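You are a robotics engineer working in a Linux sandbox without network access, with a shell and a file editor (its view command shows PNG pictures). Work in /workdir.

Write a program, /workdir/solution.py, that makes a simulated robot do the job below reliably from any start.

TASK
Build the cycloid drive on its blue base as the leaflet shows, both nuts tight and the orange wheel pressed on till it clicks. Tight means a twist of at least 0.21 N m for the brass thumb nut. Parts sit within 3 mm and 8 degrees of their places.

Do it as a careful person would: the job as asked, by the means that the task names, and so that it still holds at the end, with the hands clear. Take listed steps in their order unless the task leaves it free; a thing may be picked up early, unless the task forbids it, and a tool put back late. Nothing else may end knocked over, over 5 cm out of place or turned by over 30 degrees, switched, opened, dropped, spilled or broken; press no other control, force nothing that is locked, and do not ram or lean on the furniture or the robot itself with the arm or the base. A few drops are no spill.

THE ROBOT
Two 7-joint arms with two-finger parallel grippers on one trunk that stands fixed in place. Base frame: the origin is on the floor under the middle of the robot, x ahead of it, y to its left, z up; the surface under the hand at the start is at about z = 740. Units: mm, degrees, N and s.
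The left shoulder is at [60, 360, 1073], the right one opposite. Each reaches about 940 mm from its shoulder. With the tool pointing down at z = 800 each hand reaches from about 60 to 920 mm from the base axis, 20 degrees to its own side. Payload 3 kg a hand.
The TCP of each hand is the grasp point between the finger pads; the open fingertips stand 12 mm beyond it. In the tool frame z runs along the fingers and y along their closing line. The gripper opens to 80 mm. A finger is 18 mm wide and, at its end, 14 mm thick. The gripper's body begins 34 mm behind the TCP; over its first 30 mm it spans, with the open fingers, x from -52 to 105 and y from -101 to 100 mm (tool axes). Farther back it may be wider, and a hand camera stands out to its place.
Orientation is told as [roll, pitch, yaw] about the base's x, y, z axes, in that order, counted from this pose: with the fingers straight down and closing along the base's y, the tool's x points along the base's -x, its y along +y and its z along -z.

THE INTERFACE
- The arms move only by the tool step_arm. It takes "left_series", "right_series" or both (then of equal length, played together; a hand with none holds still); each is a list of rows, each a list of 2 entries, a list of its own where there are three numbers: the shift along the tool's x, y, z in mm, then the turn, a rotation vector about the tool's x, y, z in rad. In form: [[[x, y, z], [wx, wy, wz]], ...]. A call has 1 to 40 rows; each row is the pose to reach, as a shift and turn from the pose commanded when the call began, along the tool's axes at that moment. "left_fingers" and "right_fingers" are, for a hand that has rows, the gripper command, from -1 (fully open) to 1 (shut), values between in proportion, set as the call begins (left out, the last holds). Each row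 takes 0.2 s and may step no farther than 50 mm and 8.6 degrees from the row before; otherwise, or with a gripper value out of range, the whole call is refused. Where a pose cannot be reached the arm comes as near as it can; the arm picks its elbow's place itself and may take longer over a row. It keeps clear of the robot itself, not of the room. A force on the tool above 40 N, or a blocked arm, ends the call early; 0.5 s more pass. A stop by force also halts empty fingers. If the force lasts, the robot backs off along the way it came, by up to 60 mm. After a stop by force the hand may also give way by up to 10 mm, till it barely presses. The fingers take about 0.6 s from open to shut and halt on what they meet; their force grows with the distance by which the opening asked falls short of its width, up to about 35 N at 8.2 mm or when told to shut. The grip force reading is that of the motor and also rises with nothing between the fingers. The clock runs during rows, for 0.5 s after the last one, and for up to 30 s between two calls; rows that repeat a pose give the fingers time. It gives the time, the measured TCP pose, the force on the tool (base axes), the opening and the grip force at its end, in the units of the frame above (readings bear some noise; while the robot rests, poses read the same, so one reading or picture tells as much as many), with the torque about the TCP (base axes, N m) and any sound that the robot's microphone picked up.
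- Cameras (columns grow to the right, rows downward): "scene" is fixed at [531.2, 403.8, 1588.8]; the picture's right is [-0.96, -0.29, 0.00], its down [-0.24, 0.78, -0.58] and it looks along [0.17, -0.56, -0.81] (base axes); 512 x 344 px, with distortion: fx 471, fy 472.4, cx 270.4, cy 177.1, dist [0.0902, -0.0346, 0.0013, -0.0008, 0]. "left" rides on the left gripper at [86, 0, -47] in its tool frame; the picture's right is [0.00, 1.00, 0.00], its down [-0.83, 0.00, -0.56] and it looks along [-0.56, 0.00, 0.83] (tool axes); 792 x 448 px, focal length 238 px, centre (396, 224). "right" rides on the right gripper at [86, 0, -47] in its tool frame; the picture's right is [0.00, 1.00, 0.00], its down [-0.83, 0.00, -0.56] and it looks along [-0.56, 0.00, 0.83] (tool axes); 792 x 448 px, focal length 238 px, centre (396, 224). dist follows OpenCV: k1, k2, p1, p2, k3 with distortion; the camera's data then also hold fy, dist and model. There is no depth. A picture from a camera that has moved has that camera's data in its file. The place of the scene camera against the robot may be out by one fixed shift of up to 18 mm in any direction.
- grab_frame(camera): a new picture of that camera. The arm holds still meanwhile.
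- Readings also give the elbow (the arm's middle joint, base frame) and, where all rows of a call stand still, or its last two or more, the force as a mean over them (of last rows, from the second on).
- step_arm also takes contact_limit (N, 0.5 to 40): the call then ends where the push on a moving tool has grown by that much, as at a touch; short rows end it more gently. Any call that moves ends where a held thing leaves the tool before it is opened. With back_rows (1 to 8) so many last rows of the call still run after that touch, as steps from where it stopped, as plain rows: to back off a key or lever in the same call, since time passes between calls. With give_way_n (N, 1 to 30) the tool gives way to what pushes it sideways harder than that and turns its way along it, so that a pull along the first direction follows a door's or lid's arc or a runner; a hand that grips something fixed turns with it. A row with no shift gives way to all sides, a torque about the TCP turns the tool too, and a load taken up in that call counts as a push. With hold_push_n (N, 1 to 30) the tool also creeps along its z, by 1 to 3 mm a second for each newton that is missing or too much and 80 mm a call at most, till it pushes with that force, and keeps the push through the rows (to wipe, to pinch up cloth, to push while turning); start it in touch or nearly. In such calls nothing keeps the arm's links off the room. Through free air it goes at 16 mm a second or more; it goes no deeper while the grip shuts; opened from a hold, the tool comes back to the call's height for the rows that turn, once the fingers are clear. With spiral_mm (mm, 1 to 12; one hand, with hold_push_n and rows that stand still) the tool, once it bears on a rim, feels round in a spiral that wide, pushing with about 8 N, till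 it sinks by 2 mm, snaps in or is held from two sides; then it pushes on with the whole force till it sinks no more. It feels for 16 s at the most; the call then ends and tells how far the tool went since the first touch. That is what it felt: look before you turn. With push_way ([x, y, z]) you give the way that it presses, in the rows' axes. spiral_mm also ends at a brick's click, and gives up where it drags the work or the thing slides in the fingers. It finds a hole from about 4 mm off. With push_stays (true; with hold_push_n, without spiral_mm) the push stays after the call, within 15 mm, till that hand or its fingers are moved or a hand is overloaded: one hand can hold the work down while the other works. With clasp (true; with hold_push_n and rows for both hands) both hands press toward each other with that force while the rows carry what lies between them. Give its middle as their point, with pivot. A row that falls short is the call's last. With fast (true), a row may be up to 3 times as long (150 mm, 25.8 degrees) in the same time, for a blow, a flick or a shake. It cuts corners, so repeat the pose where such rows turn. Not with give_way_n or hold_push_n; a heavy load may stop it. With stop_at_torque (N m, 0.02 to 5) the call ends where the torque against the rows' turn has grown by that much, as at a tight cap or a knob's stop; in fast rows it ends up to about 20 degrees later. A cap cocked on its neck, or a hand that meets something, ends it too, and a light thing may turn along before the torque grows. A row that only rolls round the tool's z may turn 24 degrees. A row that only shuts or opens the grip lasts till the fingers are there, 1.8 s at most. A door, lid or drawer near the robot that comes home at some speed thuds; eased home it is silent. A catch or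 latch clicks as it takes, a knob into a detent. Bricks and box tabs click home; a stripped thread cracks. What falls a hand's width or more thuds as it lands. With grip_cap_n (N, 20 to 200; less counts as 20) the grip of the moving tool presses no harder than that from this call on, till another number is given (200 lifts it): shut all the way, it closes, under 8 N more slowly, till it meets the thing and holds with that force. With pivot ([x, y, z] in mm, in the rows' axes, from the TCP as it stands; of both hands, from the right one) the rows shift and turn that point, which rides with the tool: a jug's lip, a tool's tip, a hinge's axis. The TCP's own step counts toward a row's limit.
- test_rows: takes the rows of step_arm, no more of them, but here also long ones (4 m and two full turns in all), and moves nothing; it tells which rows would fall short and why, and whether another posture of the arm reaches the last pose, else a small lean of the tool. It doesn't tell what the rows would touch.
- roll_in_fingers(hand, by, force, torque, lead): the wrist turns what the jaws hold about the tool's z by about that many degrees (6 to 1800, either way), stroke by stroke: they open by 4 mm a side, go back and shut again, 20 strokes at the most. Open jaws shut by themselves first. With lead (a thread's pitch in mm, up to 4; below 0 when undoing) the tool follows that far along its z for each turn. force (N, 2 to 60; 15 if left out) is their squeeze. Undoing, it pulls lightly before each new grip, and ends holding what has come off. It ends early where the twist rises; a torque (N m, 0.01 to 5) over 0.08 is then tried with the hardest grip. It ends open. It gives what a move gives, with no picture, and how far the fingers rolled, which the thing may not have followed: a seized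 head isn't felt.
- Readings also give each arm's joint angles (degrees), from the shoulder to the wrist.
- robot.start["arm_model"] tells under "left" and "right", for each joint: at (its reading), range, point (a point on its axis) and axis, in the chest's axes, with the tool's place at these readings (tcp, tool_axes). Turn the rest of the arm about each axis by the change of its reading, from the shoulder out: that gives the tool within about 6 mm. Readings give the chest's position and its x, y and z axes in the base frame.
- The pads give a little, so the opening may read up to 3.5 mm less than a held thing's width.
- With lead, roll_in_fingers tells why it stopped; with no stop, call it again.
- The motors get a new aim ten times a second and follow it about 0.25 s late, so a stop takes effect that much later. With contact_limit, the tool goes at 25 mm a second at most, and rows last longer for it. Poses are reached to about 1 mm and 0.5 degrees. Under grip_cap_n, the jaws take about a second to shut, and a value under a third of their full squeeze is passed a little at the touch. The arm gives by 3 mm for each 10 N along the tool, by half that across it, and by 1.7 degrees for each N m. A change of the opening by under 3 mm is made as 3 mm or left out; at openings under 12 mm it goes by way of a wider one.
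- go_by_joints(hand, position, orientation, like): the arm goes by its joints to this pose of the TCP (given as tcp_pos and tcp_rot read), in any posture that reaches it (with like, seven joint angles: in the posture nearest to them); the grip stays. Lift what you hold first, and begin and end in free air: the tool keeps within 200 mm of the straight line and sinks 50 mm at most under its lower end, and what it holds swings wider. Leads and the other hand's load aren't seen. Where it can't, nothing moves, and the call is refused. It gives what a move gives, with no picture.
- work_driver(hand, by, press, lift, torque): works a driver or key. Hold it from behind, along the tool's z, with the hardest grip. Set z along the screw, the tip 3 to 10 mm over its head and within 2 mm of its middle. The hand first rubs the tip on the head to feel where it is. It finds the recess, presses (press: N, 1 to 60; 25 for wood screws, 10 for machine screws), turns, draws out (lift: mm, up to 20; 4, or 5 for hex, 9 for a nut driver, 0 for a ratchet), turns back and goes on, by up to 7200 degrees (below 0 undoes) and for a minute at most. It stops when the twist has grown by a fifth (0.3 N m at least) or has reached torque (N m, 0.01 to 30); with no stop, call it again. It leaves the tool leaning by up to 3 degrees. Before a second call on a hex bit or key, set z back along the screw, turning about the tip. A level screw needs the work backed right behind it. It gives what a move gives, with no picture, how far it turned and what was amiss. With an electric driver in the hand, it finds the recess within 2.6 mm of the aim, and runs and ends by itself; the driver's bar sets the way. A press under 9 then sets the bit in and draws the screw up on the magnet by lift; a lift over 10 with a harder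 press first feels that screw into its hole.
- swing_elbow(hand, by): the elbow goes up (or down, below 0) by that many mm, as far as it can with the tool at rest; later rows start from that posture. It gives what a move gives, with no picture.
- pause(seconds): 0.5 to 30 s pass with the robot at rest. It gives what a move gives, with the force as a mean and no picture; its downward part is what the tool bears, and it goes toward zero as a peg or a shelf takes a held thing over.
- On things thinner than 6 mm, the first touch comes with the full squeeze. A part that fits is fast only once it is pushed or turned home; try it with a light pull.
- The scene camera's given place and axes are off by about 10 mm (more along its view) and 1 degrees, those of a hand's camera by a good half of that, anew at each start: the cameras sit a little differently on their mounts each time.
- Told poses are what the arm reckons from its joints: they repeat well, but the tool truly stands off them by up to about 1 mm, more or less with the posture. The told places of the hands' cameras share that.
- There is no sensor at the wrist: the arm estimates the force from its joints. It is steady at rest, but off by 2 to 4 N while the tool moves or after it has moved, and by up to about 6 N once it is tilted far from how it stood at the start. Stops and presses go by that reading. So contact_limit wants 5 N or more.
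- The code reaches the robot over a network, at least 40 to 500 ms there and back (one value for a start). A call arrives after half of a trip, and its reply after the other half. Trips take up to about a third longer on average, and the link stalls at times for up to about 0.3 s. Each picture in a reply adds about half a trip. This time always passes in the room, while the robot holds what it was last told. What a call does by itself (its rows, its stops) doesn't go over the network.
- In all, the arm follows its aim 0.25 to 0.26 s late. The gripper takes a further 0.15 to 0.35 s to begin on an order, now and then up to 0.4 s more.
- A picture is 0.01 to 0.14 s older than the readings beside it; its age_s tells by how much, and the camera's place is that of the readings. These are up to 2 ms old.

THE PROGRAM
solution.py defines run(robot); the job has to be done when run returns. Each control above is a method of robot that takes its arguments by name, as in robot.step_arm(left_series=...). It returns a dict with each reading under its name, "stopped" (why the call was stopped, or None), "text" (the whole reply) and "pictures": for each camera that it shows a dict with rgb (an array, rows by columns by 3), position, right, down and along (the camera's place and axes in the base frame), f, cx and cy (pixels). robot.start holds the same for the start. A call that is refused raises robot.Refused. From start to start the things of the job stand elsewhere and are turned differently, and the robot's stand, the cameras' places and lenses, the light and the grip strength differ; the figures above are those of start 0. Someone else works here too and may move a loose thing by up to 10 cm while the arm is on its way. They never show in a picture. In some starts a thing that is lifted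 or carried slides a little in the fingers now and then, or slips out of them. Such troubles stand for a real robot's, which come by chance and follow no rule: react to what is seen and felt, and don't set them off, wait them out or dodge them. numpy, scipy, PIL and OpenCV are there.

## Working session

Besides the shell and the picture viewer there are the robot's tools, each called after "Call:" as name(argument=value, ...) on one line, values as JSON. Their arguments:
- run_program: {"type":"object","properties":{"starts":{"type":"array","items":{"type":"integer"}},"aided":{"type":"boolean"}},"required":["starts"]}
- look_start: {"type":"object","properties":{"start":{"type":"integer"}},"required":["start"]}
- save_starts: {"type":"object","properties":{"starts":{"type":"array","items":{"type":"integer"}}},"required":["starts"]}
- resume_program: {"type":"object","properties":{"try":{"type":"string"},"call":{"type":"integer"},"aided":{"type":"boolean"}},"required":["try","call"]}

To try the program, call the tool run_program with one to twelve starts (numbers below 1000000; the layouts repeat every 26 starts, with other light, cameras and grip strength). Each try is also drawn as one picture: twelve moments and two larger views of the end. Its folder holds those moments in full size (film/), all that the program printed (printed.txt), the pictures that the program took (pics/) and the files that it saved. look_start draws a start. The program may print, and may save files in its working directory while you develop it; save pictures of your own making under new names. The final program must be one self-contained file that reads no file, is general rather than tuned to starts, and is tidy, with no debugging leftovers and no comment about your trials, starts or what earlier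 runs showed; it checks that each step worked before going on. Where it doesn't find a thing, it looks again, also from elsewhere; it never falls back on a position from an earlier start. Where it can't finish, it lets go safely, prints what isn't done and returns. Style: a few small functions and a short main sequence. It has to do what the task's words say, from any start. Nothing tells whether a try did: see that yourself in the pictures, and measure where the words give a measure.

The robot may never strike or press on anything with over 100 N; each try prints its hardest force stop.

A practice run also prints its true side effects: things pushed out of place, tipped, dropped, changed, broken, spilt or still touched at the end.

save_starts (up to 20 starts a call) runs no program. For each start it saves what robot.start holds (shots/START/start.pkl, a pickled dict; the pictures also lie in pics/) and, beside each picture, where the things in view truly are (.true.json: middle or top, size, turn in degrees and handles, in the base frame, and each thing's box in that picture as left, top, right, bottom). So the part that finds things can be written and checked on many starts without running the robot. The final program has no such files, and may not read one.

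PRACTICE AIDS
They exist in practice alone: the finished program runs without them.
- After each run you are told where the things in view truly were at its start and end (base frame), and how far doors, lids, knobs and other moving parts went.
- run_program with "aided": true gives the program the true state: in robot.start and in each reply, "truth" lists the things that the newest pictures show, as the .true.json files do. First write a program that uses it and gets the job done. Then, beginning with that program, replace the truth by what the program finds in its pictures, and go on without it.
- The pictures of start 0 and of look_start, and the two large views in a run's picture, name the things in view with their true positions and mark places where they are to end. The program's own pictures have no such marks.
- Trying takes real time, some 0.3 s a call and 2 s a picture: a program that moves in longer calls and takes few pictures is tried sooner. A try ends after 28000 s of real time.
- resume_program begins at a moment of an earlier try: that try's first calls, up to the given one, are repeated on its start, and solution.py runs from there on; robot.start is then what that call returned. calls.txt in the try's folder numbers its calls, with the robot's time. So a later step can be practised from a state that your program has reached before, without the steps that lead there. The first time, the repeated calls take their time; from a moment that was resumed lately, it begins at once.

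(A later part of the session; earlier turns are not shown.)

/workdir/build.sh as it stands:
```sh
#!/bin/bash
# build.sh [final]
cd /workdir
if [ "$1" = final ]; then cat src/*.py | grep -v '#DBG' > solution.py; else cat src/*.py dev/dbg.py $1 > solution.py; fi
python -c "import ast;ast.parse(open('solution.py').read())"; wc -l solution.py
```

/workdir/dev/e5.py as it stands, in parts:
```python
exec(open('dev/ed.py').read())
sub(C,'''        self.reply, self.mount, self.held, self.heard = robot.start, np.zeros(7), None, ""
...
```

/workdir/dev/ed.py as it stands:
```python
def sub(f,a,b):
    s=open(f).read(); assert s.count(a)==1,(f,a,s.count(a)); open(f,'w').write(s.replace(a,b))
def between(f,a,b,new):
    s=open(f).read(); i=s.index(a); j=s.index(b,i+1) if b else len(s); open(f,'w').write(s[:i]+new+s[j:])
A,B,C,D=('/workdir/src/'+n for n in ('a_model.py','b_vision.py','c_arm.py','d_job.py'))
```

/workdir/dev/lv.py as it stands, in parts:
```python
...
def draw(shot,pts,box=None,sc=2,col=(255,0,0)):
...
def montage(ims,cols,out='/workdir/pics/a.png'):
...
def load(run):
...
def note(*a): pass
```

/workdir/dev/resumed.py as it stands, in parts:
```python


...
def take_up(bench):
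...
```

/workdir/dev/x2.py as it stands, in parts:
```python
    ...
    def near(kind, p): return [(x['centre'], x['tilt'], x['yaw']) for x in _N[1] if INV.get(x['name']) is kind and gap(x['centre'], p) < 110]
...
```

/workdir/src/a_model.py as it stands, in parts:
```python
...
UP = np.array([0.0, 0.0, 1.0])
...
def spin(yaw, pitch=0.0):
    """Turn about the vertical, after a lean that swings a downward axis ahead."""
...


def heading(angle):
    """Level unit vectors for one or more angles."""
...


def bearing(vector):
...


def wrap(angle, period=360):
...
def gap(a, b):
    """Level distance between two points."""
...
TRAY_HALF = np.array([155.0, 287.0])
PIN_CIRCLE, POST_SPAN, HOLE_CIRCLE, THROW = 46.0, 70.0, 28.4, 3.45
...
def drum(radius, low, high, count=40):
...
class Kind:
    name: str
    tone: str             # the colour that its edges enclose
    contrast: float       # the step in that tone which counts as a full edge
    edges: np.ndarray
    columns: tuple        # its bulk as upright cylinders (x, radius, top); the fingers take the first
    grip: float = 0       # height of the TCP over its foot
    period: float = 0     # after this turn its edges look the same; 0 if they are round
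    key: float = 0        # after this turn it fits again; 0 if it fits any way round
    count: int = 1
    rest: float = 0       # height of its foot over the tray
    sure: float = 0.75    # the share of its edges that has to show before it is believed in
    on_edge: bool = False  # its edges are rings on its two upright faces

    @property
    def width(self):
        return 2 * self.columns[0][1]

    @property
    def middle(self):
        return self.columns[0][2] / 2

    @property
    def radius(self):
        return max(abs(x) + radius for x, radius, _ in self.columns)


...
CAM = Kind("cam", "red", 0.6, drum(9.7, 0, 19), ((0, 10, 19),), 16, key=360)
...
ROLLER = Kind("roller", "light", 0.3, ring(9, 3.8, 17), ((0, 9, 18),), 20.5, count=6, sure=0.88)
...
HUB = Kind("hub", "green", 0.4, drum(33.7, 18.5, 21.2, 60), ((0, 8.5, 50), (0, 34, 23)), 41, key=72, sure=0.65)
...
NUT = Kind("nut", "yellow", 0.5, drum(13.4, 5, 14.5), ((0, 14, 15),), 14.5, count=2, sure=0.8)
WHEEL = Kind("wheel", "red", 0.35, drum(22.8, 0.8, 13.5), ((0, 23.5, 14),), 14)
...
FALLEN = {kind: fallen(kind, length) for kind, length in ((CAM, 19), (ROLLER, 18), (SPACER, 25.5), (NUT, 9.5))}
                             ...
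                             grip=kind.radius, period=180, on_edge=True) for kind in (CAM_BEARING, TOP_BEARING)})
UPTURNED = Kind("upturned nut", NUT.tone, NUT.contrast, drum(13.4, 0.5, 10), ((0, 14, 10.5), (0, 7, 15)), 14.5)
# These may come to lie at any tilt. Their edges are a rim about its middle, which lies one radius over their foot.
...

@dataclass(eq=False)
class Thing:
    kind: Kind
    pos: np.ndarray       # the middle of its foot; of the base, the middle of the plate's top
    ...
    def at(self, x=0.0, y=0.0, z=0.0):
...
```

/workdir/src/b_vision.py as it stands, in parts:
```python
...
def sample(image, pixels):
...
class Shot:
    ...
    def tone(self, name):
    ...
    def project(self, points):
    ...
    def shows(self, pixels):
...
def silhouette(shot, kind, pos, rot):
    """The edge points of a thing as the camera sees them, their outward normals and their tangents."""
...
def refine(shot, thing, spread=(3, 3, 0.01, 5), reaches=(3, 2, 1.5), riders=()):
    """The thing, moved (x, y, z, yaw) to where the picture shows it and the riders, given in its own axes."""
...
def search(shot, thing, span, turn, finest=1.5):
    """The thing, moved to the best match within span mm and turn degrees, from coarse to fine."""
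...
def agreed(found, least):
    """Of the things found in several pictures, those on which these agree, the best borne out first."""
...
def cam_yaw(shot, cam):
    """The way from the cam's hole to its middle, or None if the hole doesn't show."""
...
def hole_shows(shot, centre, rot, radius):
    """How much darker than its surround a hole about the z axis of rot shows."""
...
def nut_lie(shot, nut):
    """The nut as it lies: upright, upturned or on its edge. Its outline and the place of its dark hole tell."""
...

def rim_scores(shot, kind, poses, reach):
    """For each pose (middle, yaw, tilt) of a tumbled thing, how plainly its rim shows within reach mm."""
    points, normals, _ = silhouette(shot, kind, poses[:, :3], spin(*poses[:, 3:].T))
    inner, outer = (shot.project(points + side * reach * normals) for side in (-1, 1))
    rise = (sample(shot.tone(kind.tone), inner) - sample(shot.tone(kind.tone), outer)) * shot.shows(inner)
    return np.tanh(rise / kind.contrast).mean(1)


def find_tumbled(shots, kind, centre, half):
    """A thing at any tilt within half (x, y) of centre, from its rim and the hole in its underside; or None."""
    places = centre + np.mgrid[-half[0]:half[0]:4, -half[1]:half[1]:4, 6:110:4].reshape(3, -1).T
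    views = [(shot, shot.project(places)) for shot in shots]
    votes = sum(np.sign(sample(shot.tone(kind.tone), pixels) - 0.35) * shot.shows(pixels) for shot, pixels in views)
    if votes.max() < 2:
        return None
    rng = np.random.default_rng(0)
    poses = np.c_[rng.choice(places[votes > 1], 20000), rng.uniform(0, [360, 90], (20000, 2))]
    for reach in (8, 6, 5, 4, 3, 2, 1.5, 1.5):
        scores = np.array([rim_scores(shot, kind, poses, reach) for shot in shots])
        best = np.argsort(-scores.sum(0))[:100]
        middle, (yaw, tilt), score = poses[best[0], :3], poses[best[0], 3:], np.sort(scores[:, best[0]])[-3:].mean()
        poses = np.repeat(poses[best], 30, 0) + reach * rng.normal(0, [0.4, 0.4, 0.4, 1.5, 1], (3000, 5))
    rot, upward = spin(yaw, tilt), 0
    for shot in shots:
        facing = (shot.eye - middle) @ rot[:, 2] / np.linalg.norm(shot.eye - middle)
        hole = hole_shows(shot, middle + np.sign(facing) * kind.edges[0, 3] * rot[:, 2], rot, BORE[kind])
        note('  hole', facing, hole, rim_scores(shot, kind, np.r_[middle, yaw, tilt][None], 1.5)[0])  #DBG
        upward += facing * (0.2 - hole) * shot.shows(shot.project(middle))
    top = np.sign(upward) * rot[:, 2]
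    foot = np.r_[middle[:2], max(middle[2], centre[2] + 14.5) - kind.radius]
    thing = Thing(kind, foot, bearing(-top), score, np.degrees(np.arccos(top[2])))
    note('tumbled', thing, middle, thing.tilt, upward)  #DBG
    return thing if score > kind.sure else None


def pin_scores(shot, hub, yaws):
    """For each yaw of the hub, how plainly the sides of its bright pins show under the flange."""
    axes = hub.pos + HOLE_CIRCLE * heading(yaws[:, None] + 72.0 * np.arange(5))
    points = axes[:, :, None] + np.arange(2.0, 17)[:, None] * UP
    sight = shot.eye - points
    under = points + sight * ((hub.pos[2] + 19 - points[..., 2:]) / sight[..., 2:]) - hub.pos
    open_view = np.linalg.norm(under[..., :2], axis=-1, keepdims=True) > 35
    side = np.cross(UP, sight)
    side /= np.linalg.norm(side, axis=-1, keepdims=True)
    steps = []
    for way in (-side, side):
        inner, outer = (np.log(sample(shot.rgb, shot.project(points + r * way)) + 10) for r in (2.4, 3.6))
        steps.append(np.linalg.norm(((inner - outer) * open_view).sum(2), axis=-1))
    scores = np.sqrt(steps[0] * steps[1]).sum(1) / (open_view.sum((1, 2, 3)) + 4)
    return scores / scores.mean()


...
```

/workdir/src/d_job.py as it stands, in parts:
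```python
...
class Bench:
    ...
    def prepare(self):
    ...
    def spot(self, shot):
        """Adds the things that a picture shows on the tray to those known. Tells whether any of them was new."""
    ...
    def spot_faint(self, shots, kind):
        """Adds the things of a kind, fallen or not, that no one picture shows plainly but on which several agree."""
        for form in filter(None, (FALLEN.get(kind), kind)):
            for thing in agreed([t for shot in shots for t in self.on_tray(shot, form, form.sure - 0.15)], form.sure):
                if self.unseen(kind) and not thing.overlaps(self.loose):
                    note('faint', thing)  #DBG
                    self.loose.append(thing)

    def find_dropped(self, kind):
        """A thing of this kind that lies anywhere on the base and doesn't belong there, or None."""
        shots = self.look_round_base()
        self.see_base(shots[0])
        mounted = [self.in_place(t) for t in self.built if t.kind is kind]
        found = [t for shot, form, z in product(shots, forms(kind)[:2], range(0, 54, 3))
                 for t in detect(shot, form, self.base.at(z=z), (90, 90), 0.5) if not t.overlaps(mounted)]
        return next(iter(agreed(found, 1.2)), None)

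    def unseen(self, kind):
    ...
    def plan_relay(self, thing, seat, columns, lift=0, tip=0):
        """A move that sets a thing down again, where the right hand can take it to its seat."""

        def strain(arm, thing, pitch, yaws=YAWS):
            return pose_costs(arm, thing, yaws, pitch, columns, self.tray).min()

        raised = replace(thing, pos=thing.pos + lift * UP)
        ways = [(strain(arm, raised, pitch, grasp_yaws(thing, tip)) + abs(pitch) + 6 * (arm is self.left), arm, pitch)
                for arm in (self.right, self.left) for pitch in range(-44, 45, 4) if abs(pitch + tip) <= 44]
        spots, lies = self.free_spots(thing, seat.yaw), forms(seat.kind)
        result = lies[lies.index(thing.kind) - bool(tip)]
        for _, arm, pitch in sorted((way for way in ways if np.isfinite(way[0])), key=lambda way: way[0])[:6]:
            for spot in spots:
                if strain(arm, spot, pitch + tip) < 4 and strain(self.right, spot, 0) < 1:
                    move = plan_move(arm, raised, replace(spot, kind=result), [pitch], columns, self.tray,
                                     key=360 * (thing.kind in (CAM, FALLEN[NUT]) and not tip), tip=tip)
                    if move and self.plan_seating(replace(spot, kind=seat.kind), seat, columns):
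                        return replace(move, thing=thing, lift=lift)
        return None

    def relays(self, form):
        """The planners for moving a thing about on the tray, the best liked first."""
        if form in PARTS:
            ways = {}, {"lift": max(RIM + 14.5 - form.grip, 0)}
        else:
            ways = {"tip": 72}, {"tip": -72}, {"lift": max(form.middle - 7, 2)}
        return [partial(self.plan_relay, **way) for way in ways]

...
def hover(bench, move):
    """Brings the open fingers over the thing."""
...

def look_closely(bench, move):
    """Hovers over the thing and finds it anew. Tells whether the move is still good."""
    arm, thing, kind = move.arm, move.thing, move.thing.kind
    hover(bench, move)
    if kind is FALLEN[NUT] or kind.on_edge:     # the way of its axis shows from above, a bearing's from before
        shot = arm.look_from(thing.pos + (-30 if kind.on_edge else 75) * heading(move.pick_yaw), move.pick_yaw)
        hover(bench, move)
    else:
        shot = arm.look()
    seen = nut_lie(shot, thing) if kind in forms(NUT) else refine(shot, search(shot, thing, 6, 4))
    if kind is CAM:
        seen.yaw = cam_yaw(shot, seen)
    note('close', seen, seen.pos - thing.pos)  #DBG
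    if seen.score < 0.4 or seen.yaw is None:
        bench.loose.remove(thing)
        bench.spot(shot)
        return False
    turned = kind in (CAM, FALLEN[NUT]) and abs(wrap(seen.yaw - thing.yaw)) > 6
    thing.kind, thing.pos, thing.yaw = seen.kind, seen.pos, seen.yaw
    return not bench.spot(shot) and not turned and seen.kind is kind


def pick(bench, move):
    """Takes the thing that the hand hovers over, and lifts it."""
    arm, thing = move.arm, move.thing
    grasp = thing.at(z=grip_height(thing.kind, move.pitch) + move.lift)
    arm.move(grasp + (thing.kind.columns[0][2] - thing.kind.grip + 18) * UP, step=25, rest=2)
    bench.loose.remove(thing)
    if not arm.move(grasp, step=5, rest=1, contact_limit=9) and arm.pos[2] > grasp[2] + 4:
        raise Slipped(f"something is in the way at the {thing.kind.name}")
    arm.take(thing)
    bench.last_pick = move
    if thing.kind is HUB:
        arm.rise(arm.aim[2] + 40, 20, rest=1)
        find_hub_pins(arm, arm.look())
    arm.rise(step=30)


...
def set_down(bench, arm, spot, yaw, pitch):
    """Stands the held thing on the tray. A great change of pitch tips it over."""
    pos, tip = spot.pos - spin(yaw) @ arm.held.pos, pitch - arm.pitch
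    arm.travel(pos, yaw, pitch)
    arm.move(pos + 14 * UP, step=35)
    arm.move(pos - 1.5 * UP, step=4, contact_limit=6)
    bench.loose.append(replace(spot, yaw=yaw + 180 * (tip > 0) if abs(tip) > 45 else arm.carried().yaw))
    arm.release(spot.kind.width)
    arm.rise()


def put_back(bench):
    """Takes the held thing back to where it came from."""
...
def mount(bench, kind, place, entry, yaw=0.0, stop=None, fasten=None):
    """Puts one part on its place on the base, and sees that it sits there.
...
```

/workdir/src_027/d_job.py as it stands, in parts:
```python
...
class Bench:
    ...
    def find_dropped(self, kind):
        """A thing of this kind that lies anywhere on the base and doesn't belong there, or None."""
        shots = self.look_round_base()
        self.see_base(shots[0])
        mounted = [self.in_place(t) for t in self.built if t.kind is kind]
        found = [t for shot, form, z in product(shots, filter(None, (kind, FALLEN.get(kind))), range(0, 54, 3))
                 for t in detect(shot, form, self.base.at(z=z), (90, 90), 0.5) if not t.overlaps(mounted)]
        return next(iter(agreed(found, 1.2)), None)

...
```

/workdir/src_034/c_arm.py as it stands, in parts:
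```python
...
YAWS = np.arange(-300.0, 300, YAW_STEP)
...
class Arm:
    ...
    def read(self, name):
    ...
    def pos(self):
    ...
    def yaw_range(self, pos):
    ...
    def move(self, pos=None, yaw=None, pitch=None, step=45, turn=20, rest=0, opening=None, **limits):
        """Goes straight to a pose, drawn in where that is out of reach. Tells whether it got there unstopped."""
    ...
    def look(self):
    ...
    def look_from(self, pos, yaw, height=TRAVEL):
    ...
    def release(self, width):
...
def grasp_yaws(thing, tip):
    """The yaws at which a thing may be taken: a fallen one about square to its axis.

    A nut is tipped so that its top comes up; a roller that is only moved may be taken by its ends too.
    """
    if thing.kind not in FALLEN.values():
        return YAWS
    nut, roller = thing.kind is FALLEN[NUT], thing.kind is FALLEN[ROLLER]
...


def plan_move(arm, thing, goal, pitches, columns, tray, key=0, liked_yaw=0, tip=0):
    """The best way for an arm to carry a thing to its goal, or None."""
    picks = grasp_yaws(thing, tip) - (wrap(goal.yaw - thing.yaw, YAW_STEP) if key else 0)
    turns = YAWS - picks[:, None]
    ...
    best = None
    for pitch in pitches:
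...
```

Call:
resume_program(try="runs/034_start126", call=257, aided=true)

```text
start 126: the program crashed; ended at 645 s after 81 calls; force stops 0; side effects: none; picture: runs/037_start126/film.png
truly, at the start (base frame, mm): ring roller middle [845.0, 115.0, 755.0], turned -90.0 degrees; ring roller middle [845.0, 63.0, 755.0], turned -90.0 degrees; ring roller middle [845.0, 11.0, 755.0], turned -90.0 degrees; ring roller middle [793.0, 115.0, 755.0], turned -90.0 degrees; ring roller middle [793.0, 63.0, 755.0], turned -90.0 degrees; ring roller middle [793.0, 11.0, 755.0], turned -90.0 degrees; bridge spacer middle [735.0, 115.0, 759.0], turned -90.0 degrees; bridge spacer middle [735.0, 63.0, 759.0], turned -90.0 degrees; eccentric cam middle [735.0, 11.0, 755.0], turned -90.0 degrees; cam bearing middle [635.0, 110.0, 754.0], turned 180.0 degrees; lobed disc middle [829.0, -277.0, 755.0], turned -57.0 degrees; output hub middle [717.0, -325.0, 771.0], turned -90.0 degrees; bearing bridge middle [640.0, -125.0, 760.0], turned -90.0 degrees; top bearing middle [823.0, -387.0, 751.0], turned -23.0 degrees; brass thumb nut middle [630.0, 50.0, 753.0], turned 180.0 degrees; brass thumb nut middle [670.0, 0.0, 753.0], turned 180.0 degrees
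truly, at the end (base frame, mm): ring roller middle [744.0, -125.0, 805.0], turned 19.0 degrees; ring roller middle [768.0, -165.0, 805.0], turned -173.0 degrees; ring roller middle [813.0, -165.0, 805.0], turned -18.0 degrees; ring roller middle [767.0, -85.0, 805.0], turned -89.0 degrees; ring roller middle [813.0, -85.0, 805.0], turned 159.0 degrees; ring roller middle [837.0, -125.0, 805.0], turned -141.0 degrees; bridge spacer middle [735.0, 115.0, 759.0], turned -90.0 degrees; bridge spacer middle [735.0, 63.0, 759.0], turned -90.0 degrees; eccentric cam middle [794.0, -125.0, 805.0], turned -88.0 degrees; cam bearing middle [794.0, -125.0, 804.0], turned 108.0 degrees; lobed disc middle [793.0, -124.0, 805.0], turned -92.0 degrees; output hub middle [695.0, -427.0, 767.0], turned 66.0 degrees; bearing bridge middle [640.0, -125.0, 760.0], turned -90.0 degrees; top bearing middle [823.0, -387.0, 751.0], turned -23.0 degrees; brass thumb nut middle [630.0, 50.0, 753.0], turned 180.0 degrees; brass thumb nut middle [670.0, 0.0, 753.0], turned 180.0 degrees
Traceback (most recent call last):
  File "solution.py", line 1326, in run
    _run(Spy())
    ~~~~^^^^^^^
  File "solution.py", line 1282, in run
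    build(bench)
    ~~~~~^^^^^^^
  File "solution.py", line 1362, in build
    hover(bench, move); pick(bench, move)
    ~~~~~^^^^^^^^^^^^^
  File "solution.py", line 967, in hover
    arm, thing = bench.arm(move.arm), move.thing
                           ^^^^^^^^
AttributeError: 'NoneType' object has no attribute 'arm'
```

```bash
cd /workdir; ls runs | tail -3; for r in runs/036* runs/037*; do echo $r; grep "^# \(PLAY\|tumbled\|LIES\|mount\|  hole\)" $r/log.txt | sed 's/#   hole/ h/' | tr '\n' ' ' | sed 's/# \(PLAY\|tumbled\|LIES\)/\n\1/g' | cut -c1-260; echo; done
```

```text
035_start118
036_start118
037_start126
runs/036_start118
# mount right [ 3.64 -2.12 -4.5   0.29  0.39  0.06 -0.28] <base [ 790.21 -174.8   795.21] -0.1 s1.05> 
PLAY hub  h 0.04 0.01 0.16  h -0.33 0.03 0.00  h -0.25 -0.00 0.24  h 0.63 -0.00 0.23  h -0.28 0.02 0.13  h 0.50 0.67 0.64  h -0.10 0.00 0.00 
tumbled <tumbled hub [ 745.86 -455.55  740.08] -55.7 s0.37> [ 745.86 -455.55  774.08] 139.01 -0.33 
LIES [([743.0, -454.0, 769.0], 136, 11.0)] 
PLAY wheel  h 0.91 -0.00 0.83  h 0.42 0.06 0.00  h 0.60 0.01 0.75  h 0.79 -0.06 0.00  h 0.36 -0.00 0.40  h 0.57 0.03 0.50  h 0.39 -0.00 0.52 
tumbled <tumbled wheel [ 613.05 -420.62  736.21] 62.0 s0.70> [ 613.05 -420.62  754.26] 0.86 0.55 
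LIES []  h 0.92 -0.01 0.80  h 0.93 0.00 0.83  h 0.96 0.01 0.80 
tumbled <tumbled wheel [ 613.46 -421.83  736.21] 134.6 s0.81> [ 613.46 -421.83  753.1 ] 3.80 0.56 
LIES [] 

runs/037_start126
# mount right [ 4.63  0.34 -3.39 -0.95 -0.7  -0.61 -0.15] <base [ 790.66 -125.18  795.9 ] -0.2 s1.08> 
PLAY hub  h 0.74 0.54 0.64  h 0.40 -0.00 0.00  h 0.50 0.29 0.46  h 0.90 0.00 0.00  h 0.37 0.01 -0.04  h 0.65 0.67 0.70  h 0.42 0.00 0.00 
tumbled <tumbled hub [ 693.87 -427.89  736.59] 73.1 s0.60> [ 693.87 -427.89  770.59] 176.88 -0.53 
LIES [([695.0, -427.0, 767.0], 180, 66.0)]  h 0.93 0.54 0.69  h 0.95 0.57 0.73  h 0.94 0.59 0.76 
tumbled <tumbled hub [ 694.18 -427.19  739.3 ] -142.9 s0.72> [ 694.18 -427.19  773.3 ] 176.87 -1.03 
LIES [([695.0, -427.0, 767.0], 180, 66.0)] 
PLAY wheel  h 0.94 0.00 0.84  h 0.46 -0.00 0.00  h 0.64 -0.00 0.79  h 0.83 0.01 0.33  h 0.40 0.01 0.57  h 0.61 0.01 0.66  h 0.43 -0.00 0.59 
tumbled <tumbled wheel [ 630.17 -344.7   736.91] 129.3 s0.76> [ 630.17 -344.7   753.28] 0.12 0.59 
LIES []  h 0.93 0.00 0.81  h 0.93 0.00 0.83  h 0.96 0.00 0.84 
tumbled <tumbled wheel [ 630.5  -345.13  736.91] 162.2 s0.83> [ 630.5  -345.13  753.17] 2.90 0.56 
LIES [] 
```

```bash
cd /workdir; python - <<'E'
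exec(open('dev/ed.py').read())
sub(A,'''    on_edge: bool = False  # its edges are rings on its two upright faces
''','''    on_edge: bool = False  # its edges are rings on its two upright faces
    bore: float = 0       # of a kind that may lie at any tilt, the radius of the hole in its underside
''')
between(A,'UPTURNED = Kind(','''

@dataclass(eq=False)''','''UPTURNED_NUT = Kind("upturned nut", NUT.tone, NUT.contrast, drum(13.4, 0.5, 10), ((0, 14, 10.5), (0, 7, 15)), 14.5)

# The edges of these are a rim about its middle. Their foot is reckoned down from where the fingers take them:
# the wheel across its rim, the hub by its stem or else by a pin.
TUMBLED_WHEEL = replace(WHEEL, name="tumbled wheel", edges=drum(23, -6.3, 6.3, 24), columns=((0, 23.5, 47),),
                        grip=23.5, bore=8.5)
LEANING_HUB = replace(HUB, name="leaning hub", edges=drum(33.5, -1.4, 1.4, 24), bore=4)
UPTURNED_HUB = replace(LEANING_HUB, name="upturned hub", columns=((0, 3, 50), (0, 34, 23)))


def forms(kind):
    """The ways in which a part may lie. Tipping it over turns each of them into the one before."""
    further = {NUT: [UPTURNED_NUT], WHEEL: [TUMBLED_WHEEL], HUB: [LEANING_HUB, UPTURNED_HUB]}
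    return [form for form in (kind, FALLEN.get(kind), *further.get(kind, [])) if form]
''')
between(B,'def rim_scores(','def pin_scores(','''def rim_scores(shot, kind, poses, reach):
    """For each pose (middle, yaw, tilt) of a rim, how plainly it shows within reach mm."""
    points, normals, _ = silhouette(shot, kind, poses[:, :3], spin(*poses[:, 3:].T))
    inner, outer = (shot.project(points + side * reach * normals) for side in (-1, 1))
    rise = (sample(shot.tone(kind.tone), inner) - sample(shot.tone(kind.tone), outer)) * shot.shows(inner)
    return np.tanh(rise / kind.contrast).mean(1)


def find_rim(shots, kind, places):
    """The middle and the axes of a rim at one of these places, at any tilt, and how plainly it shows.

    The hole tells which side of it is the underside.
    """
    views = [(shot, shot.project(places)) for shot in shots]
    votes = sum(np.sign(sample(shot.tone(kind.tone), pixels) - 0.35) * shot.shows(pixels) for shot, pixels in views)
    rng = np.random.default_rng(0)
    poses = np.c_[rng.choice(places[votes >= min(votes.max(), 2)], 20000), rng.uniform(0, [360, 90], (20000, 2))]
    for reach in (8, 6, 5, 4, 3, 2, 1.5, 1.5):
        scores = np.array([rim_scores(shot, kind, poses, reach) for shot in shots])
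        best = np.argsort(-scores.sum(0))[:100]
        middle, rot, scores = poses[best[0], :3], spin(*poses[best[0], 3:]), scores[:, best[0]]
        poses = np.repeat(poses[best], 30, 0) + reach * rng.normal(0, [0.4, 0.4, 0.4, 1.5, 1], (3000, 5))
    upward = 0
    for shot, score in zip(shots, scores):
        facing = (shot.eye - middle) @ rot[:, 2] / np.linalg.norm(shot.eye - middle)
        hole = hole_shows(shot, middle + np.sign(facing) * kind.edges[0, 3] * rot[:, 2], rot, kind.bore)
        note('  hole', facing, hole, score)  #DBG
        upward += facing * score * (0.2 - hole)
    return middle, rot @ spin(0, 180 * (upward < 0)), np.sort(scores)[-2:].mean()


def top_pin(shots, middle, rot):
    """A point near the tip of an upturned hub's highest pin; of two that are alike, the nearer."""
    pins = HOLE_CIRCLE * heading(np.arange(0.0, 360, 2))
    points = middle + (pins[:, None] - np.arange(5.5, 16)[:, None] * UP) @ rot.T
    green = sum(sample(shot.tone(HUB.tone), shot.project(points)).mean(1) for shot in shots).reshape(5, -1)
    return max(points[green.sum(0).argmin()::green.shape[1], -1], key=lambda pin: pin[2] - 0.2 * pin[0])


def find_tumbled(shots, part, centre, half):
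    """The hub or the wheel as it lies within half (x, y) of centre, a point on the tray."""
    places = centre + np.mgrid[-half[0]:half[0]:4, -half[1]:half[1]:4, 6:110:4].reshape(3, -1).T
    middle, rot, score = find_rim(shots, forms(part)[1], places)
    top, tilt = rot[:, 2], np.degrees(np.arccos(rot[2, 2]))
    note('rim', middle, tilt, score)  #DBG
    if tilt < 12:
        return Thing(part, np.r_[middle[:2], centre[2]], 0, score)
    form, hold = (TUMBLED_WHEEL, middle) if part is WHEEL else (LEANING_HUB, middle + 21 * top)
    if part is HUB and tilt > 105:
        form, hold = UPTURNED_HUB, top_pin(shots, middle, rot)
        top = top + (hold - middle) / 200     # lying level, it is to be tipped so that this pin goes up
    return Thing(form, np.r_[hold[:2], max(hold[2], centre[2] + 14.5) - form.grip], bearing(-top), score, tilt)


''')
between(C,'''    if thing.kind not in FALLEN.values():''','''

def plan_move''','''    if thing.kind not in FALLEN.values() and not thing.kind.bore:
        return YAWS
    sided, roller = thing.kind is FALLEN[NUT] or thing.kind.bore, thing.kind is FALLEN[ROLLER]
    period = 360 if sided and tip else 90 if roller and not tip else 180
    slack = 7 / max(np.sin(np.radians(thing.tilt)), 0.2) if thing.kind.bore else 7 if sided else 14
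    return YAWS[abs(wrap(YAWS - thing.yaw - 180 * (tip > 0), period)) < slack]
''')
sub(C,"A nut is tipped so that its top comes up; a roller","A nut, hub or wheel is tipped so that its top comes up; a roller")
between(D,'''        for form in filter(None, (FALLEN.get(kind), kind)):''','''            for thing in agreed(''','''        for form in filter(None, (FALLEN.get(kind), kind)):
''')
sub(D,'''                    note('faint', thing)  #DBG
                    self.loose.append(thing)
''','''                    note('faint', thing)  #DBG
                    self.loose.append(thing)
        if kind in (HUB, WHEEL) and self.unseen(kind):
            thing = find_tumbled(shots, kind, self.tray.pos, TRAY_HALF + 30)
            note('faint', thing, thing.tilt)  #DBG
            self.loose += [thing] if thing.tilt and thing.score > 0.3 else []
''')
sub(D,"product(shots, forms(kind)[:2], range(0, 54, 3))","product(shots, filter(None, (kind, FALLEN.get(kind))), range(0, 54, 3))")
sub(D,'''        raised = replace(thing, pos=thing.pos + lift * UP)
''','''        raised = replace(thing, pos=thing.pos + lift * UP)
        tip = np.clip(tip, -thing.tilt, thing.tilt) if thing.kind.bore else tip
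''')
sub(D,"for pitch in range(-44, 45, 4) if abs(pitch + tip) <= 44]","for pitch in range(-48, 49, 4) if abs(pitch + tip) <= 48]")
sub(D,"result = lies[lies.index(thing.kind) - bool(tip)]","result = thing.kind if thing.kind.bore else lies[lies.index(thing.kind) - bool(tip)]")
sub(D,'''        else:
            ways = {"tip": 72}''','''        elif form.bore:
            ways = {"tip": 80}, {"tip": -80}, {}
        else:
            ways = {"tip": 72}''')
between(D,'def look_closely(','def pick(','''def examine(bench, move):
    """Hovers over the thing. Gives a picture, and the thing as it shows from near."""
    arm, thing, kind = move.arm, move.thing, move.thing.kind
    hover(bench, move)
    if kind.bore:
        yaws = np.mean(arm.yaw_range(thing.pos)) + [-100, 0, 100]
        shots = [arm.look_from(thing.pos + 20 * heading(yaw), yaw) for yaw in yaws]
        hover(bench, move)
        part = WHEEL if kind is TUMBLED_WHEEL else HUB
        return shots[1], find_tumbled(shots, part, np.r_[thing.pos[:2], bench.tray.pos[2]], (70, 70))
    if kind is FALLEN[NUT] or kind.on_edge:     # the way of its axis shows from above, a bearing's from before
        shot = arm.look_from(thing.pos + (-30 if kind.on_edge else 75) * heading(move.pick_yaw), move.pick_yaw)
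        hover(bench, move)
    else:
        shot = arm.look()
    seen = nut_lie(shot, thing) if kind in forms(NUT) else refine(shot, search(shot, thing, 6, 4))
    if kind is CAM:
        seen.yaw = cam_yaw(shot, seen)
    note('wheel hole', hole_shows(shot, seen.at(z=14), spin(0), TUMBLED_WHEEL.bore)) if kind is WHEEL else None  #DBG
    if kind is WHEEL and hole_shows(shot, seen.at(z=14), spin(0), TUMBLED_WHEEL.bore) > 0.2:
        seen.kind = TUMBLED_WHEEL
    return shot, seen


def look_closely(bench, move):
    """Finds the thing anew, and leaves the hand over it. Tells whether the move is still good."""
    thing = move.thing
    shot, seen = examine(bench, move)
    note('close', seen, seen.pos - thing.pos, seen.tilt)  #DBG
    if seen.score < 0.4 or seen.yaw is None:
        bench.loose.remove(thing)
        bench.spot(shot)
        return False
    turned = thing.kind in (CAM, FALLEN[NUT]) and abs(wrap(seen.yaw - thing.yaw)) > 6
    tipped = spin(seen.yaw, seen.tilt)[:, 2] @ spin(thing.yaw, thing.tilt)[:, 2] < 0.99
    same = seen.kind is thing.kind and gap(seen.pos, thing.pos) < 10 and not turned and not tipped
    thing.kind, thing.pos, thing.yaw, thing.tilt = seen.kind, seen.pos, seen.yaw, seen.tilt
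    return not bench.spot(shot) and same


''')
sub(D,'''    arm.move(pos + 14 * UP, step=35)''','''    arm.move(pos + (35 if spot.kind.bore else 14) * UP, step=35)''')
sub(D,'''    arm.release(spot.kind.width)
    arm.rise()
''','''    arm.release(spot.kind.width)
    if spot.kind.bore:
        arm.move(arm.aim - 25 * arm.aim_rot[:, 2], step=10)
    arm.rise()
''')
E
grep -n "UPTURNED\b" src/*.py
cat > dev/t58.py <<'E'
exec(open('/workdir/dev/lv.py').read())
ims=[]
for run,y0,sets in (('036_start118',-175,[range(13,20)]),('037_start126',-125,[range(13,20),range(20,23)])):
    L=load(run); print([(i,d['tag'][:6]) for i,d in enumerate(L.S)][10:24])
    for idx in sets:
        S=[L[i] for i in idx]; t0=time.time(); t=find_tumbled(S,HUB,np.array([735,y0,746.]),TRAY_HALF+30); print(t.kind.name,t.pos,t.yaw,t.tilt,t.score,time.time()-t0)
        m,rot,sc=find_rim(S,LEANING_HUB,t.pos*[1,1,0]+np.mgrid[-60:60:4,-60:60:4,752:800:4].reshape(3,-1).T)
        for v in sorted(S,key=lambda v:-rim_scores(v,LEANING_HUB,np.r_[m,bearing(-rot[:,2]),np.degrees(np.arccos(rot[2,2]))][None],1.5)[0])[:2]:
            c=v.project(m); ims.append(draw(v,np.vstack([silhouette(v,LEANING_HUB,m,rot)[0],t.at(z=41)]),(c[0]-70,c[1]-70,140,140),3))
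montage(ims,3)
E
python dev/t58.py
```

```text
[(10, 'look_f'), (11, 'look_f'), (12, 'look_f'), (13, 'look_f'), (14, 'look_f'), (15, 'look_f'), (16, 'look_f'), (17, 'look_f'), (18, 'look_f'), (19, 'look_f'), (20, 'look_f'), (21, 'look_f'), (22, 'look_f'), (23, 'look_f')]
upturned hub [ 726.12 -461.27  758.62] -48.10077862399488 139.66483037461143 0.43124753 2.4983363151550293
[(10, 'look_f'), (11, 'look_f'), (12, 'look_f'), (13, 'look_f'), (14, 'look_f'), (15, 'look_f'), (16, 'look_f'), (17, 'look_f'), (18, 'look_f'), (19, 'look_f'), (20, 'look_f'), (21, 'look_f'), (22, 'look_f'), (23, 'look_f')]
upturned hub [ 674.32 -446.69  746.36] 49.74486844840831 177.2412301308987 0.6923183 2.4308879375457764
upturned hub [ 673.77 -447.04  746.83] 77.40110808577121 175.4682410190796 0.7107403 1.0202276706695557
```

View /workdir/pics/a.png

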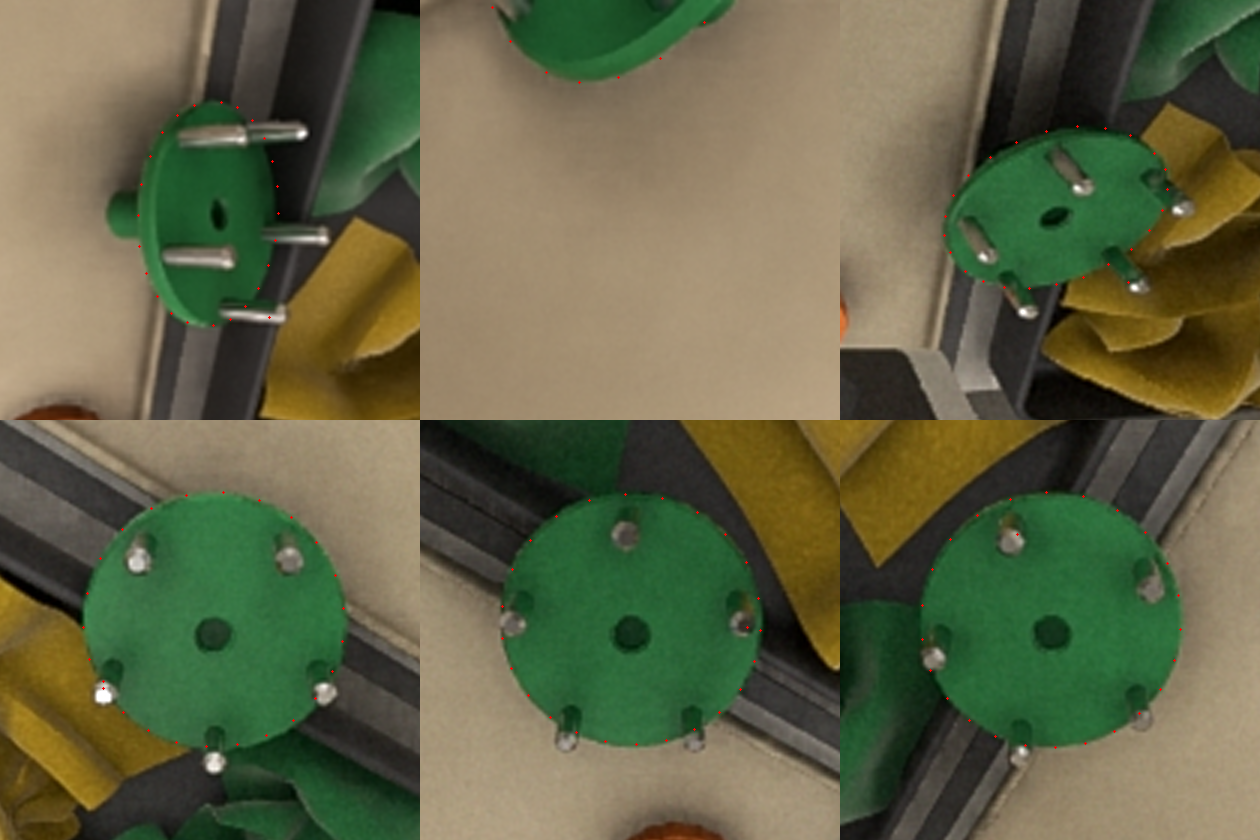

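```bash
cd /workdir; python - <<'E'
exec(open('dev/ed.py').read())
between(B,'def top_pin(','''    middle, rot, score = find_rim(''','''def pin_tips(shots, middle, rot):
    """Points near the tips of an upturned hub's pins, which show where the flange's green is broken."""
    pins = HOLE_CIRCLE * heading(np.arange(0.0, 360, 2))
    points = middle + (pins[:, None] - np.arange(5.5, 16)[:, None] * UP) @ rot.T
    green = sum(sample(shot.tone(HUB.tone), shot.project(points)).mean(1) for shot in shots).reshape(5, -1)
    return points[green.sum(0).argmin()::green.shape[1], -1]


def find_tumbled(shots, part, tray, centre, half):
    """The hub or the wheel as it lies on the tray, within half (x, y) of centre."""
    floor = tray.pos[2]
    places = np.r_[centre[:2], floor] + np.mgrid[-half[0]:half[0]:4, -half[1]:half[1]:4, 6:110:4].reshape(3, -1).T
''')
sub(B,"np.r_[middle[:2], centre[2]], 0, score)","np.r_[middle[:2], floor], 0, score)")
sub(B,"max(hold[2], centre[2] + 14.5)","max(hold[2], floor + 14.5)")
sub(B,"UPTURNED_HUB, top_pin(shots, middle, rot)","UPTURNED_HUB, max(pin_tips(shots, middle, rot), key=lambda pin: pin[2] - 0.2 * gap(pin, tray.pos))")
sub(D,"find_tumbled(shots, kind, self.tray.pos,","find_tumbled(shots, kind, self.tray, self.tray.pos,")
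sub(D,'''        part = WHEEL if kind is TUMBLED_WHEEL else HUB
        return shots[1], find_tumbled(shots, part, np.r_[thing.pos[:2], bench.tray.pos[2]], (70, 70))
''','''        return shots[1], find_tumbled(shots, HUB if kind in forms(HUB) else WHEEL, bench.tray, thing.pos, (70, 70))
''')
E
cat > dev/x9.py <<'E'


def tell(tag, kind):
    note(tag, [(x['centre'], x['tilt'], x['yaw']) for x in _N[1] or [] if kind.name in x['name']])
_lc = look_closely
def look_closely(bench, move):
    r = _lc(bench, move); tell('TRUE', HUB if move.thing.kind in forms(HUB) else WHEEL); return r
def build(bench):
    disc = take_up(bench); bench.prepare()
    note('PLAY hub')
    mount(bench, HUB, (0, 0, 2), entry=19, yaw=disc.yaw)
E
cat dev/resumed.py dev/x9.py > dev/tmp.py; ./build.sh dev/tmp.py
cat > dev/tum.sh <<'E'
for r in /workdir/runs/$1*; do echo == $r; sed -n '/^# PLAY/,$p' $r/log.txt | grep "^# \(PLAY\|plan\|close\|TRUE\|faint\|LIES\|SLIP\|insert\|seated\|wheel hole\|clear\|MOUNT\)\|passed its limit\|out of reach" | sed 's/  */ /g; s/\(\.[0-9]\)[0-9]\+/\1/g; s/^# //' | tr '\n' ' ' | sed 's/\(PLAY\|plan\|MOUNT\)/\n\1/g' | cut -c1-${2:-250}; echo; done
E
```

```text
1403 solution.py
```

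Call:
resume_program(try="runs/034_start126", call=257, aided=true)

```text
start 126: the program ran to its end; ended at 821 s after 174 calls; force stops 0; side effects: none; picture: runs/038_start126/film.png
truly, at the start (base frame, mm): ring roller middle [845.0, 115.0, 755.0], turned -90.0 degrees; ring roller middle [845.0, 63.0, 755.0], turned -90.0 degrees; ring roller middle [845.0, 11.0, 755.0], turned -90.0 degrees; ring roller middle [793.0, 115.0, 755.0], turned -90.0 degrees; ring roller middle [793.0, 63.0, 755.0], turned -90.0 degrees; ring roller middle [793.0, 11.0, 755.0], turned -90.0 degrees; bridge spacer middle [735.0, 115.0, 759.0], turned -90.0 degrees; bridge spacer middle [735.0, 63.0, 759.0], turned -90.0 degrees; eccentric cam middle [735.0, 11.0, 755.0], turned -90.0 degrees; cam bearing middle [635.0, 110.0, 754.0], turned 180.0 degrees; lobed disc middle [829.0, -277.0, 755.0], turned -57.0 degrees; output hub middle [717.0, -325.0, 771.0], turned -90.0 degrees; bearing bridge middle [640.0, -125.0, 760.0], turned -90.0 degrees; top bearing middle [823.0, -387.0, 751.0], turned -23.0 degrees; brass thumb nut middle [630.0, 50.0, 753.0], turned 180.0 degrees; brass thumb nut middle [670.0, 0.0, 753.0], turned 180.0 degrees
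truly, at the end (base frame, mm): ring roller middle [744.0, -125.0, 805.0], turned 19.0 degrees; ring roller middle [768.0, -165.0, 805.0], turned -173.0 degrees; ring roller middle [813.0, -165.0, 805.0], turned -18.0 degrees; ring roller middle [767.0, -85.0, 805.0], turned -89.0 degrees; ring roller middle [813.0, -85.0, 805.0], turned 159.0 degrees; ring roller middle [837.0, -125.0, 805.0], turned -141.0 degrees; bridge spacer middle [735.0, 115.0, 759.0], turned -90.0 degrees; bridge spacer middle [735.0, 63.0, 759.0], turned -90.0 degrees; eccentric cam middle [794.0, -125.0, 805.0], turned -88.0 degrees; cam bearing middle [794.0, -125.0, 804.0], turned 108.0 degrees; lobed disc middle [792.0, -124.0, 805.0], turned -92.0 degrees; output hub middle [791.0, -126.0, 823.0], turned 52.0 degrees; bearing bridge middle [640.0, -125.0, 760.0], turned -90.0 degrees; top bearing middle [823.0, -387.0, 751.0], turned -23.0 degrees; brass thumb nut middle [630.0, 50.0, 753.0], turned 180.0 degrees; brass thumb nut middle [670.0, 0.0, 753.0], turned 180.0 degrees
The drive is built.
```

Call:
resume_program(try="runs/034_start118", call=226, aided=true)

```text
start 118: the program ran to its end; ended at 703 s after 215 calls; force stops 0; side effects: none; picture: runs/039_start118/film.png
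truly, at the start (base frame, mm): ring roller middle [845.0, 65.0, 755.0], turned -90.0 degrees; ring roller middle [845.0, 13.0, 755.0], turned -90.0 degrees; ring roller middle [845.0, -39.0, 755.0], turned -90.0 degrees; ring roller middle [793.0, 65.0, 755.0], turned -90.0 degrees; ring roller middle [793.0, 13.0, 755.0], turned -90.0 degrees; ring roller middle [793.0, -39.0, 755.0], turned -90.0 degrees; bridge spacer middle [735.0, 65.0, 759.0], turned -90.0 degrees; bridge spacer middle [735.0, 13.0, 759.0], turned -90.0 degrees; eccentric cam middle [735.0, -39.0, 755.0], turned -90.0 degrees; cam bearing middle [635.0, 60.0, 754.0], turned 180.0 degrees; lobed disc middle [818.0, -376.0, 755.0], turned -75.0 degrees; output hub middle [717.0, -417.0, 771.0], turned -9.0 degrees; bearing bridge middle [640.0, -175.0, 760.0], turned -90.0 degrees; top bearing middle [600.0, -307.0, 751.0], turned 140.0 degrees; brass thumb nut middle [630.0, 0.0, 753.0], turned 180.0 degrees; brass thumb nut middle [670.0, -50.0, 753.0], turned 180.0 degrees
truly, at the end (base frame, mm): ring roller middle [744.0, -176.0, 805.0], turned -62.0 degrees; ring roller middle [767.0, -215.0, 805.0], turned -32.0 degrees; ring roller middle [767.0, -136.0, 805.0], turned 142.0 degrees; ring roller middle [813.0, -215.0, 805.0], turned -103.0 degrees; ring roller middle [813.0, -135.0, 805.0], turned 30.0 degrees; ring roller middle [836.0, -175.0, 805.0], turned -132.0 degrees; bridge spacer middle [735.0, 65.0, 759.0], turned -90.0 degrees; bridge spacer middle [735.0, 13.0, 759.0], turned -90.0 degrees; eccentric cam middle [793.0, -176.0, 805.0], turned -100.0 degrees; lobed disc middle [793.0, -179.0, 805.0], turned -14.0 degrees; output hub middle [790.0, -176.0, 823.0],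 turned 58.0 degrees; bearing bridge middle [640.0, -175.0, 760.0], turned -90.0 degrees; top bearing middle [600.0, -307.0, 751.0], turned 140.0 degrees; brass thumb nut middle [630.0, 0.0, 753.0], turned 180.0 degrees; brass thumb nut middle [670.0, -50.0, 753.0], turned 180.0 degrees; output wheel middle [613.0, -422.0, 753.0], turned -127.0 degrees
Trying again: something is in the way at the upturned hub.
The drive is built.
```

```bash
cd /workdir; bash dev/tum.sh 038; bash dev/tum.sh 039
```

```text
== /workdir/runs/038_start126

PLAY hub 
MOUNT hub [0. 0. 2.] 
plan right <upturned hub [ 698.1 -397.3 744.0] -125.7 s0.6> [ 749.3 -308.8 745.8] -36 64.0 -12.0 40.1 0 80.0 close <upturned hub [ 697.3 -397.5 747.9] -109.6 s0.7> [-0.7 -0.2 3.8] 177.6 TRUE [([695.0, -427.0, 767.0], 180, 66.0)] 
plan right <upturned hub [ 749.3 -308.8 745.8] 168.0 s0.0> [ 749.3 -308.8 745.8] 0 -12.0 0.0 0.2 0 0.0 close <upturned hub [ 798.9 -309.6 761.4] 90.6 s0.7> [49.6 -0.8 15.6] 133.4 TRUE [([804.0, -306.0, 768.0], 133, 23.0)] 
plan right <upturned hub [ 798.9 -309.6 761.4] 90.6 s0.0> [ 749.3 -308.8 745.8] -36 -80.0 -12.0 39.2 0 80.0 close <upturned hub [ 803.4 -309.9 762.5] 92.5 s0.7> [ 4.5 -0.2 1.1] 133.3 TRUE [([804.0, -306.0, 768.0], 133, 23.0)] 
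plan right <upturned hub [ 749.3 -308.8 745.8] 168.0 s0.0> [ 749.3 -308.8 745.8] 0 -12.0 0.0 0.2 0 0.0 close <leaning hub [ 807.4 -319.7 745.1] 168.3 s0.5> [ 58.1 -10.9 -0.7] 61.9 TRUE [([794.0, -317.0, 780.0], 64, 61.0)] 
plan right <leaning hub [ 807.4 -319.7 745.1] 168.3 s0.0> [ 749.3 -308.8 745.8] 0 -12.0 0.0 0.2 0 0.0 close <leaning hub [ 807.5 -319.6 745.4] 168.1 s0.7> [0.0 0.1 0.3] 62.8 TRUE [([794.0, -317.0, 780.0], 64, 61.0)] 
plan right <leaning hub [ 749.3 -308.8 745.8] 180.5 s0.0> [ 749.3 -308.8 745.8] 0 0.0 0.0 0.0 0 0.0 close <leaning hub [ 749.6 -308.5 745.4] -179.4 s0.7> [ 0.3 0.2 -0.4] 63.3 TRUE [([736.0, -309.0, 780.0], 65, 73.0)] 
plan right <leaning hub [ 749.6 -308.5 745.4] -179.4 s0.0> [ 749.3 -308.8 745.8] -20 -4.0 -12.0 20.7 0 63.3 close <leaning hub [ 749.2 -309.0 744.7] 179.5 s0.7> [-0.4 -0.4 -0.6] 63.5 TRUE [([736.0, -309.0, 780.0], 65, 73.0)] 
plan right <leaning hub [ 749.3 -308.8 745.8] 168.0 s0.0> [ 749.3 -308.8 745.8] 0 -12.0 0.0 0.2 0 0.0 close <hub [ 751.8 -309.8 745.8] 0.0 s0.8> [ 2.5 -0.9 0. ] 0.0 TRUE [([751.0, -310.0, 771.0], 0, 42.0)] 
plan right <hub [ 751.8 -309.8 745.8] 0.0 s0.0> [ 790.6 -125.0 797.8] 0 -33.9 0.0 1.1 0 0 close <hub [ 751.4 -309.3 745.8] 0.0 s1.0> [-0.3 0.4 -0. ] 0.0 TRUE [([751.0, -310.0, 771.0], 0, 42.0)] insert 0 -0.1 [-0.1 -0.2 -0.1] seated <hub [ 789.8 -125.

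== /workdir/runs/039_start118

PLAY hub 
MOUNT hub [0. 0. 2.] 
plan right <upturned hub [ 753.2 -440.6 760.6] -62.3 s0.4> [ 733.2 -359.5 745.1 ] -36 108.0 0.0 39.4 0 80.0 close <upturned hub [ 752.1 -441.3 759.2] -61.8 s0.8> [-1.0 -0.7 -1.3] 138.5 TRUE [([743.0, -454.0, 769.0], 136, 11.0)] 
plan right <upturned hub [ 733.2 -359.5 745.1 ] 180.0 s0.0> [ 733.2 -359.5 745.1 ] 0 0.0 0.0 0.0 0 0.0 close <leaning hub [ 736.2 -290.5 771.6] 114.3 s0.4> [ 2.9 69.0 26.5] 46.3 TRUE [([742.0, -266.0, 768.0], 133, 52.0)] 
plan right <leaning hub [ 736.2 -290.5 771.6] 114.3 s0.0> [ 733.2 -359.5 745.1 ] -4 -60.0 0.0 6.4 0 46.3 close <upturned hub [ 747.2 -263.1 761.5] 167.4 s0.7> [ 11.0 27.3 -10.1] 133.5 TRUE [([742.0, -266.0, 768.0], 133, 52.0)] 
plan right <upturned hub [ 747.2 -263.1 761.5] 167.4 s0.0> [ 733.2 -359.5 745.1 ] 0 -20.0 0.0 1.2 0 0.0 close <upturned hub [ 746.3 -269.3 759.9] 163.8 s0.7> [-0.9 -6.2 -1.6] 134.5 TRUE [([742.0, -266.0, 768.0], 133, 52.0)] 
MOUNT hub [0. 0. 2.] 
plan None faint <upturned hub [ 746.1 -267.6 761.9 ] 164.7 s0.7> 134.0 
plan right <upturned hub [ 746.1 -267.6 761.9 ] 164.7 s0.7> [ 733.2 -359.5 745.1 ] 0 156.0 0.0 3.4 0 0.0 close <upturned hub [ 747.3 -263.7 760.0] 166.4 s0.7> [ 1.1 3.9 -1.8] 134.2 TRUE [([742.0, -266.0, 768.0], 133, 49.0)] 
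plan right <upturned hub [ 733.2 -359.5 745.1 ] 10.2 s0.0> [ 733.2 -359.5 745.1 ] 0 0.0 0.0 0.0 0 0.0 close <upturned hub [ 732.6 -364.5 760. ] -0.0 s0.7> [-0.6 -4.9 14.9 ] 132.8 TRUE [([736.0, -359.0, 768.0], 132, -110.0)] 
plan right <upturned hub [ 732.6 -364.5 760. ] -0.0 s0.0> [ 733.2 -359.5 745.1 ] -36 172.0 0.0 42.8 0 80.0 close <upturned hub [ 732.9 -364.5 759.9 ] 1.3 s0.7> [ 0.3 -0.0 -0.1 ] 132.6 TRUE [([736.0, -359.0, 768.0], 132, -110.0)] 
plan right <upturned hub [ 733.2 -359.5 745.1 ] 180.0 s0.0> [ 733.2 -359.5 745.1 ] 0 0.0 0.0 0.0 0 0.0 close <leaning hub [ 779.5 -385.4 745.1] 147.5 s0.6> [ 46.3 -25.8 0.0] 63.7 TRUE [([768.0, -379.0, 780.0], 64, 75.0)] 
plan right <leaning hub [ 779.5 -385.4 745.1] 147.5 s0.0> [ 733.2 -359.5 745.1 ] -20 -36.0 0.0 21.4 0 63.7 close <leaning hub [ 779.6 -384.4 744.1] 149.0 s0.7> [ 0.0 1.0 -1.0] 62.7 TRUE [([768.0, -379.0, 780.0], 64, 75.0)] 
plan right <leaning hub [ 733.2 -359.5 745.1 ] 180.0 s0.0> [ 733.2 -359.5 745.1 ] 0 0.0 0.0 0.0 0 0.0 close <hub [ 733.6 -360.2 745.1 ] 0.0 s0.9> [ 0.3 -0.6 0. ] 0.0 TRUE [([734.0, -361.0, 771.0], 0, 125.0)] 
plan right <hub [ 733.6 -360.2 745.1 ] 0.0 s0.0> [ 790.2 -174.6 797.0] 0 31.9 0.0 1.2 0 0 close <hub [ 733.7 -360.2 745.1 ] 0.0 s1.0> [ 0.1 -0.0 -0. ] 0.0 TRUE [([734.0, -361.0, 771.0], 0, 125.0)] insert 0 0.0 [0.4 0.4 0.0] seated <hub [ 789.4 -174.0
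```

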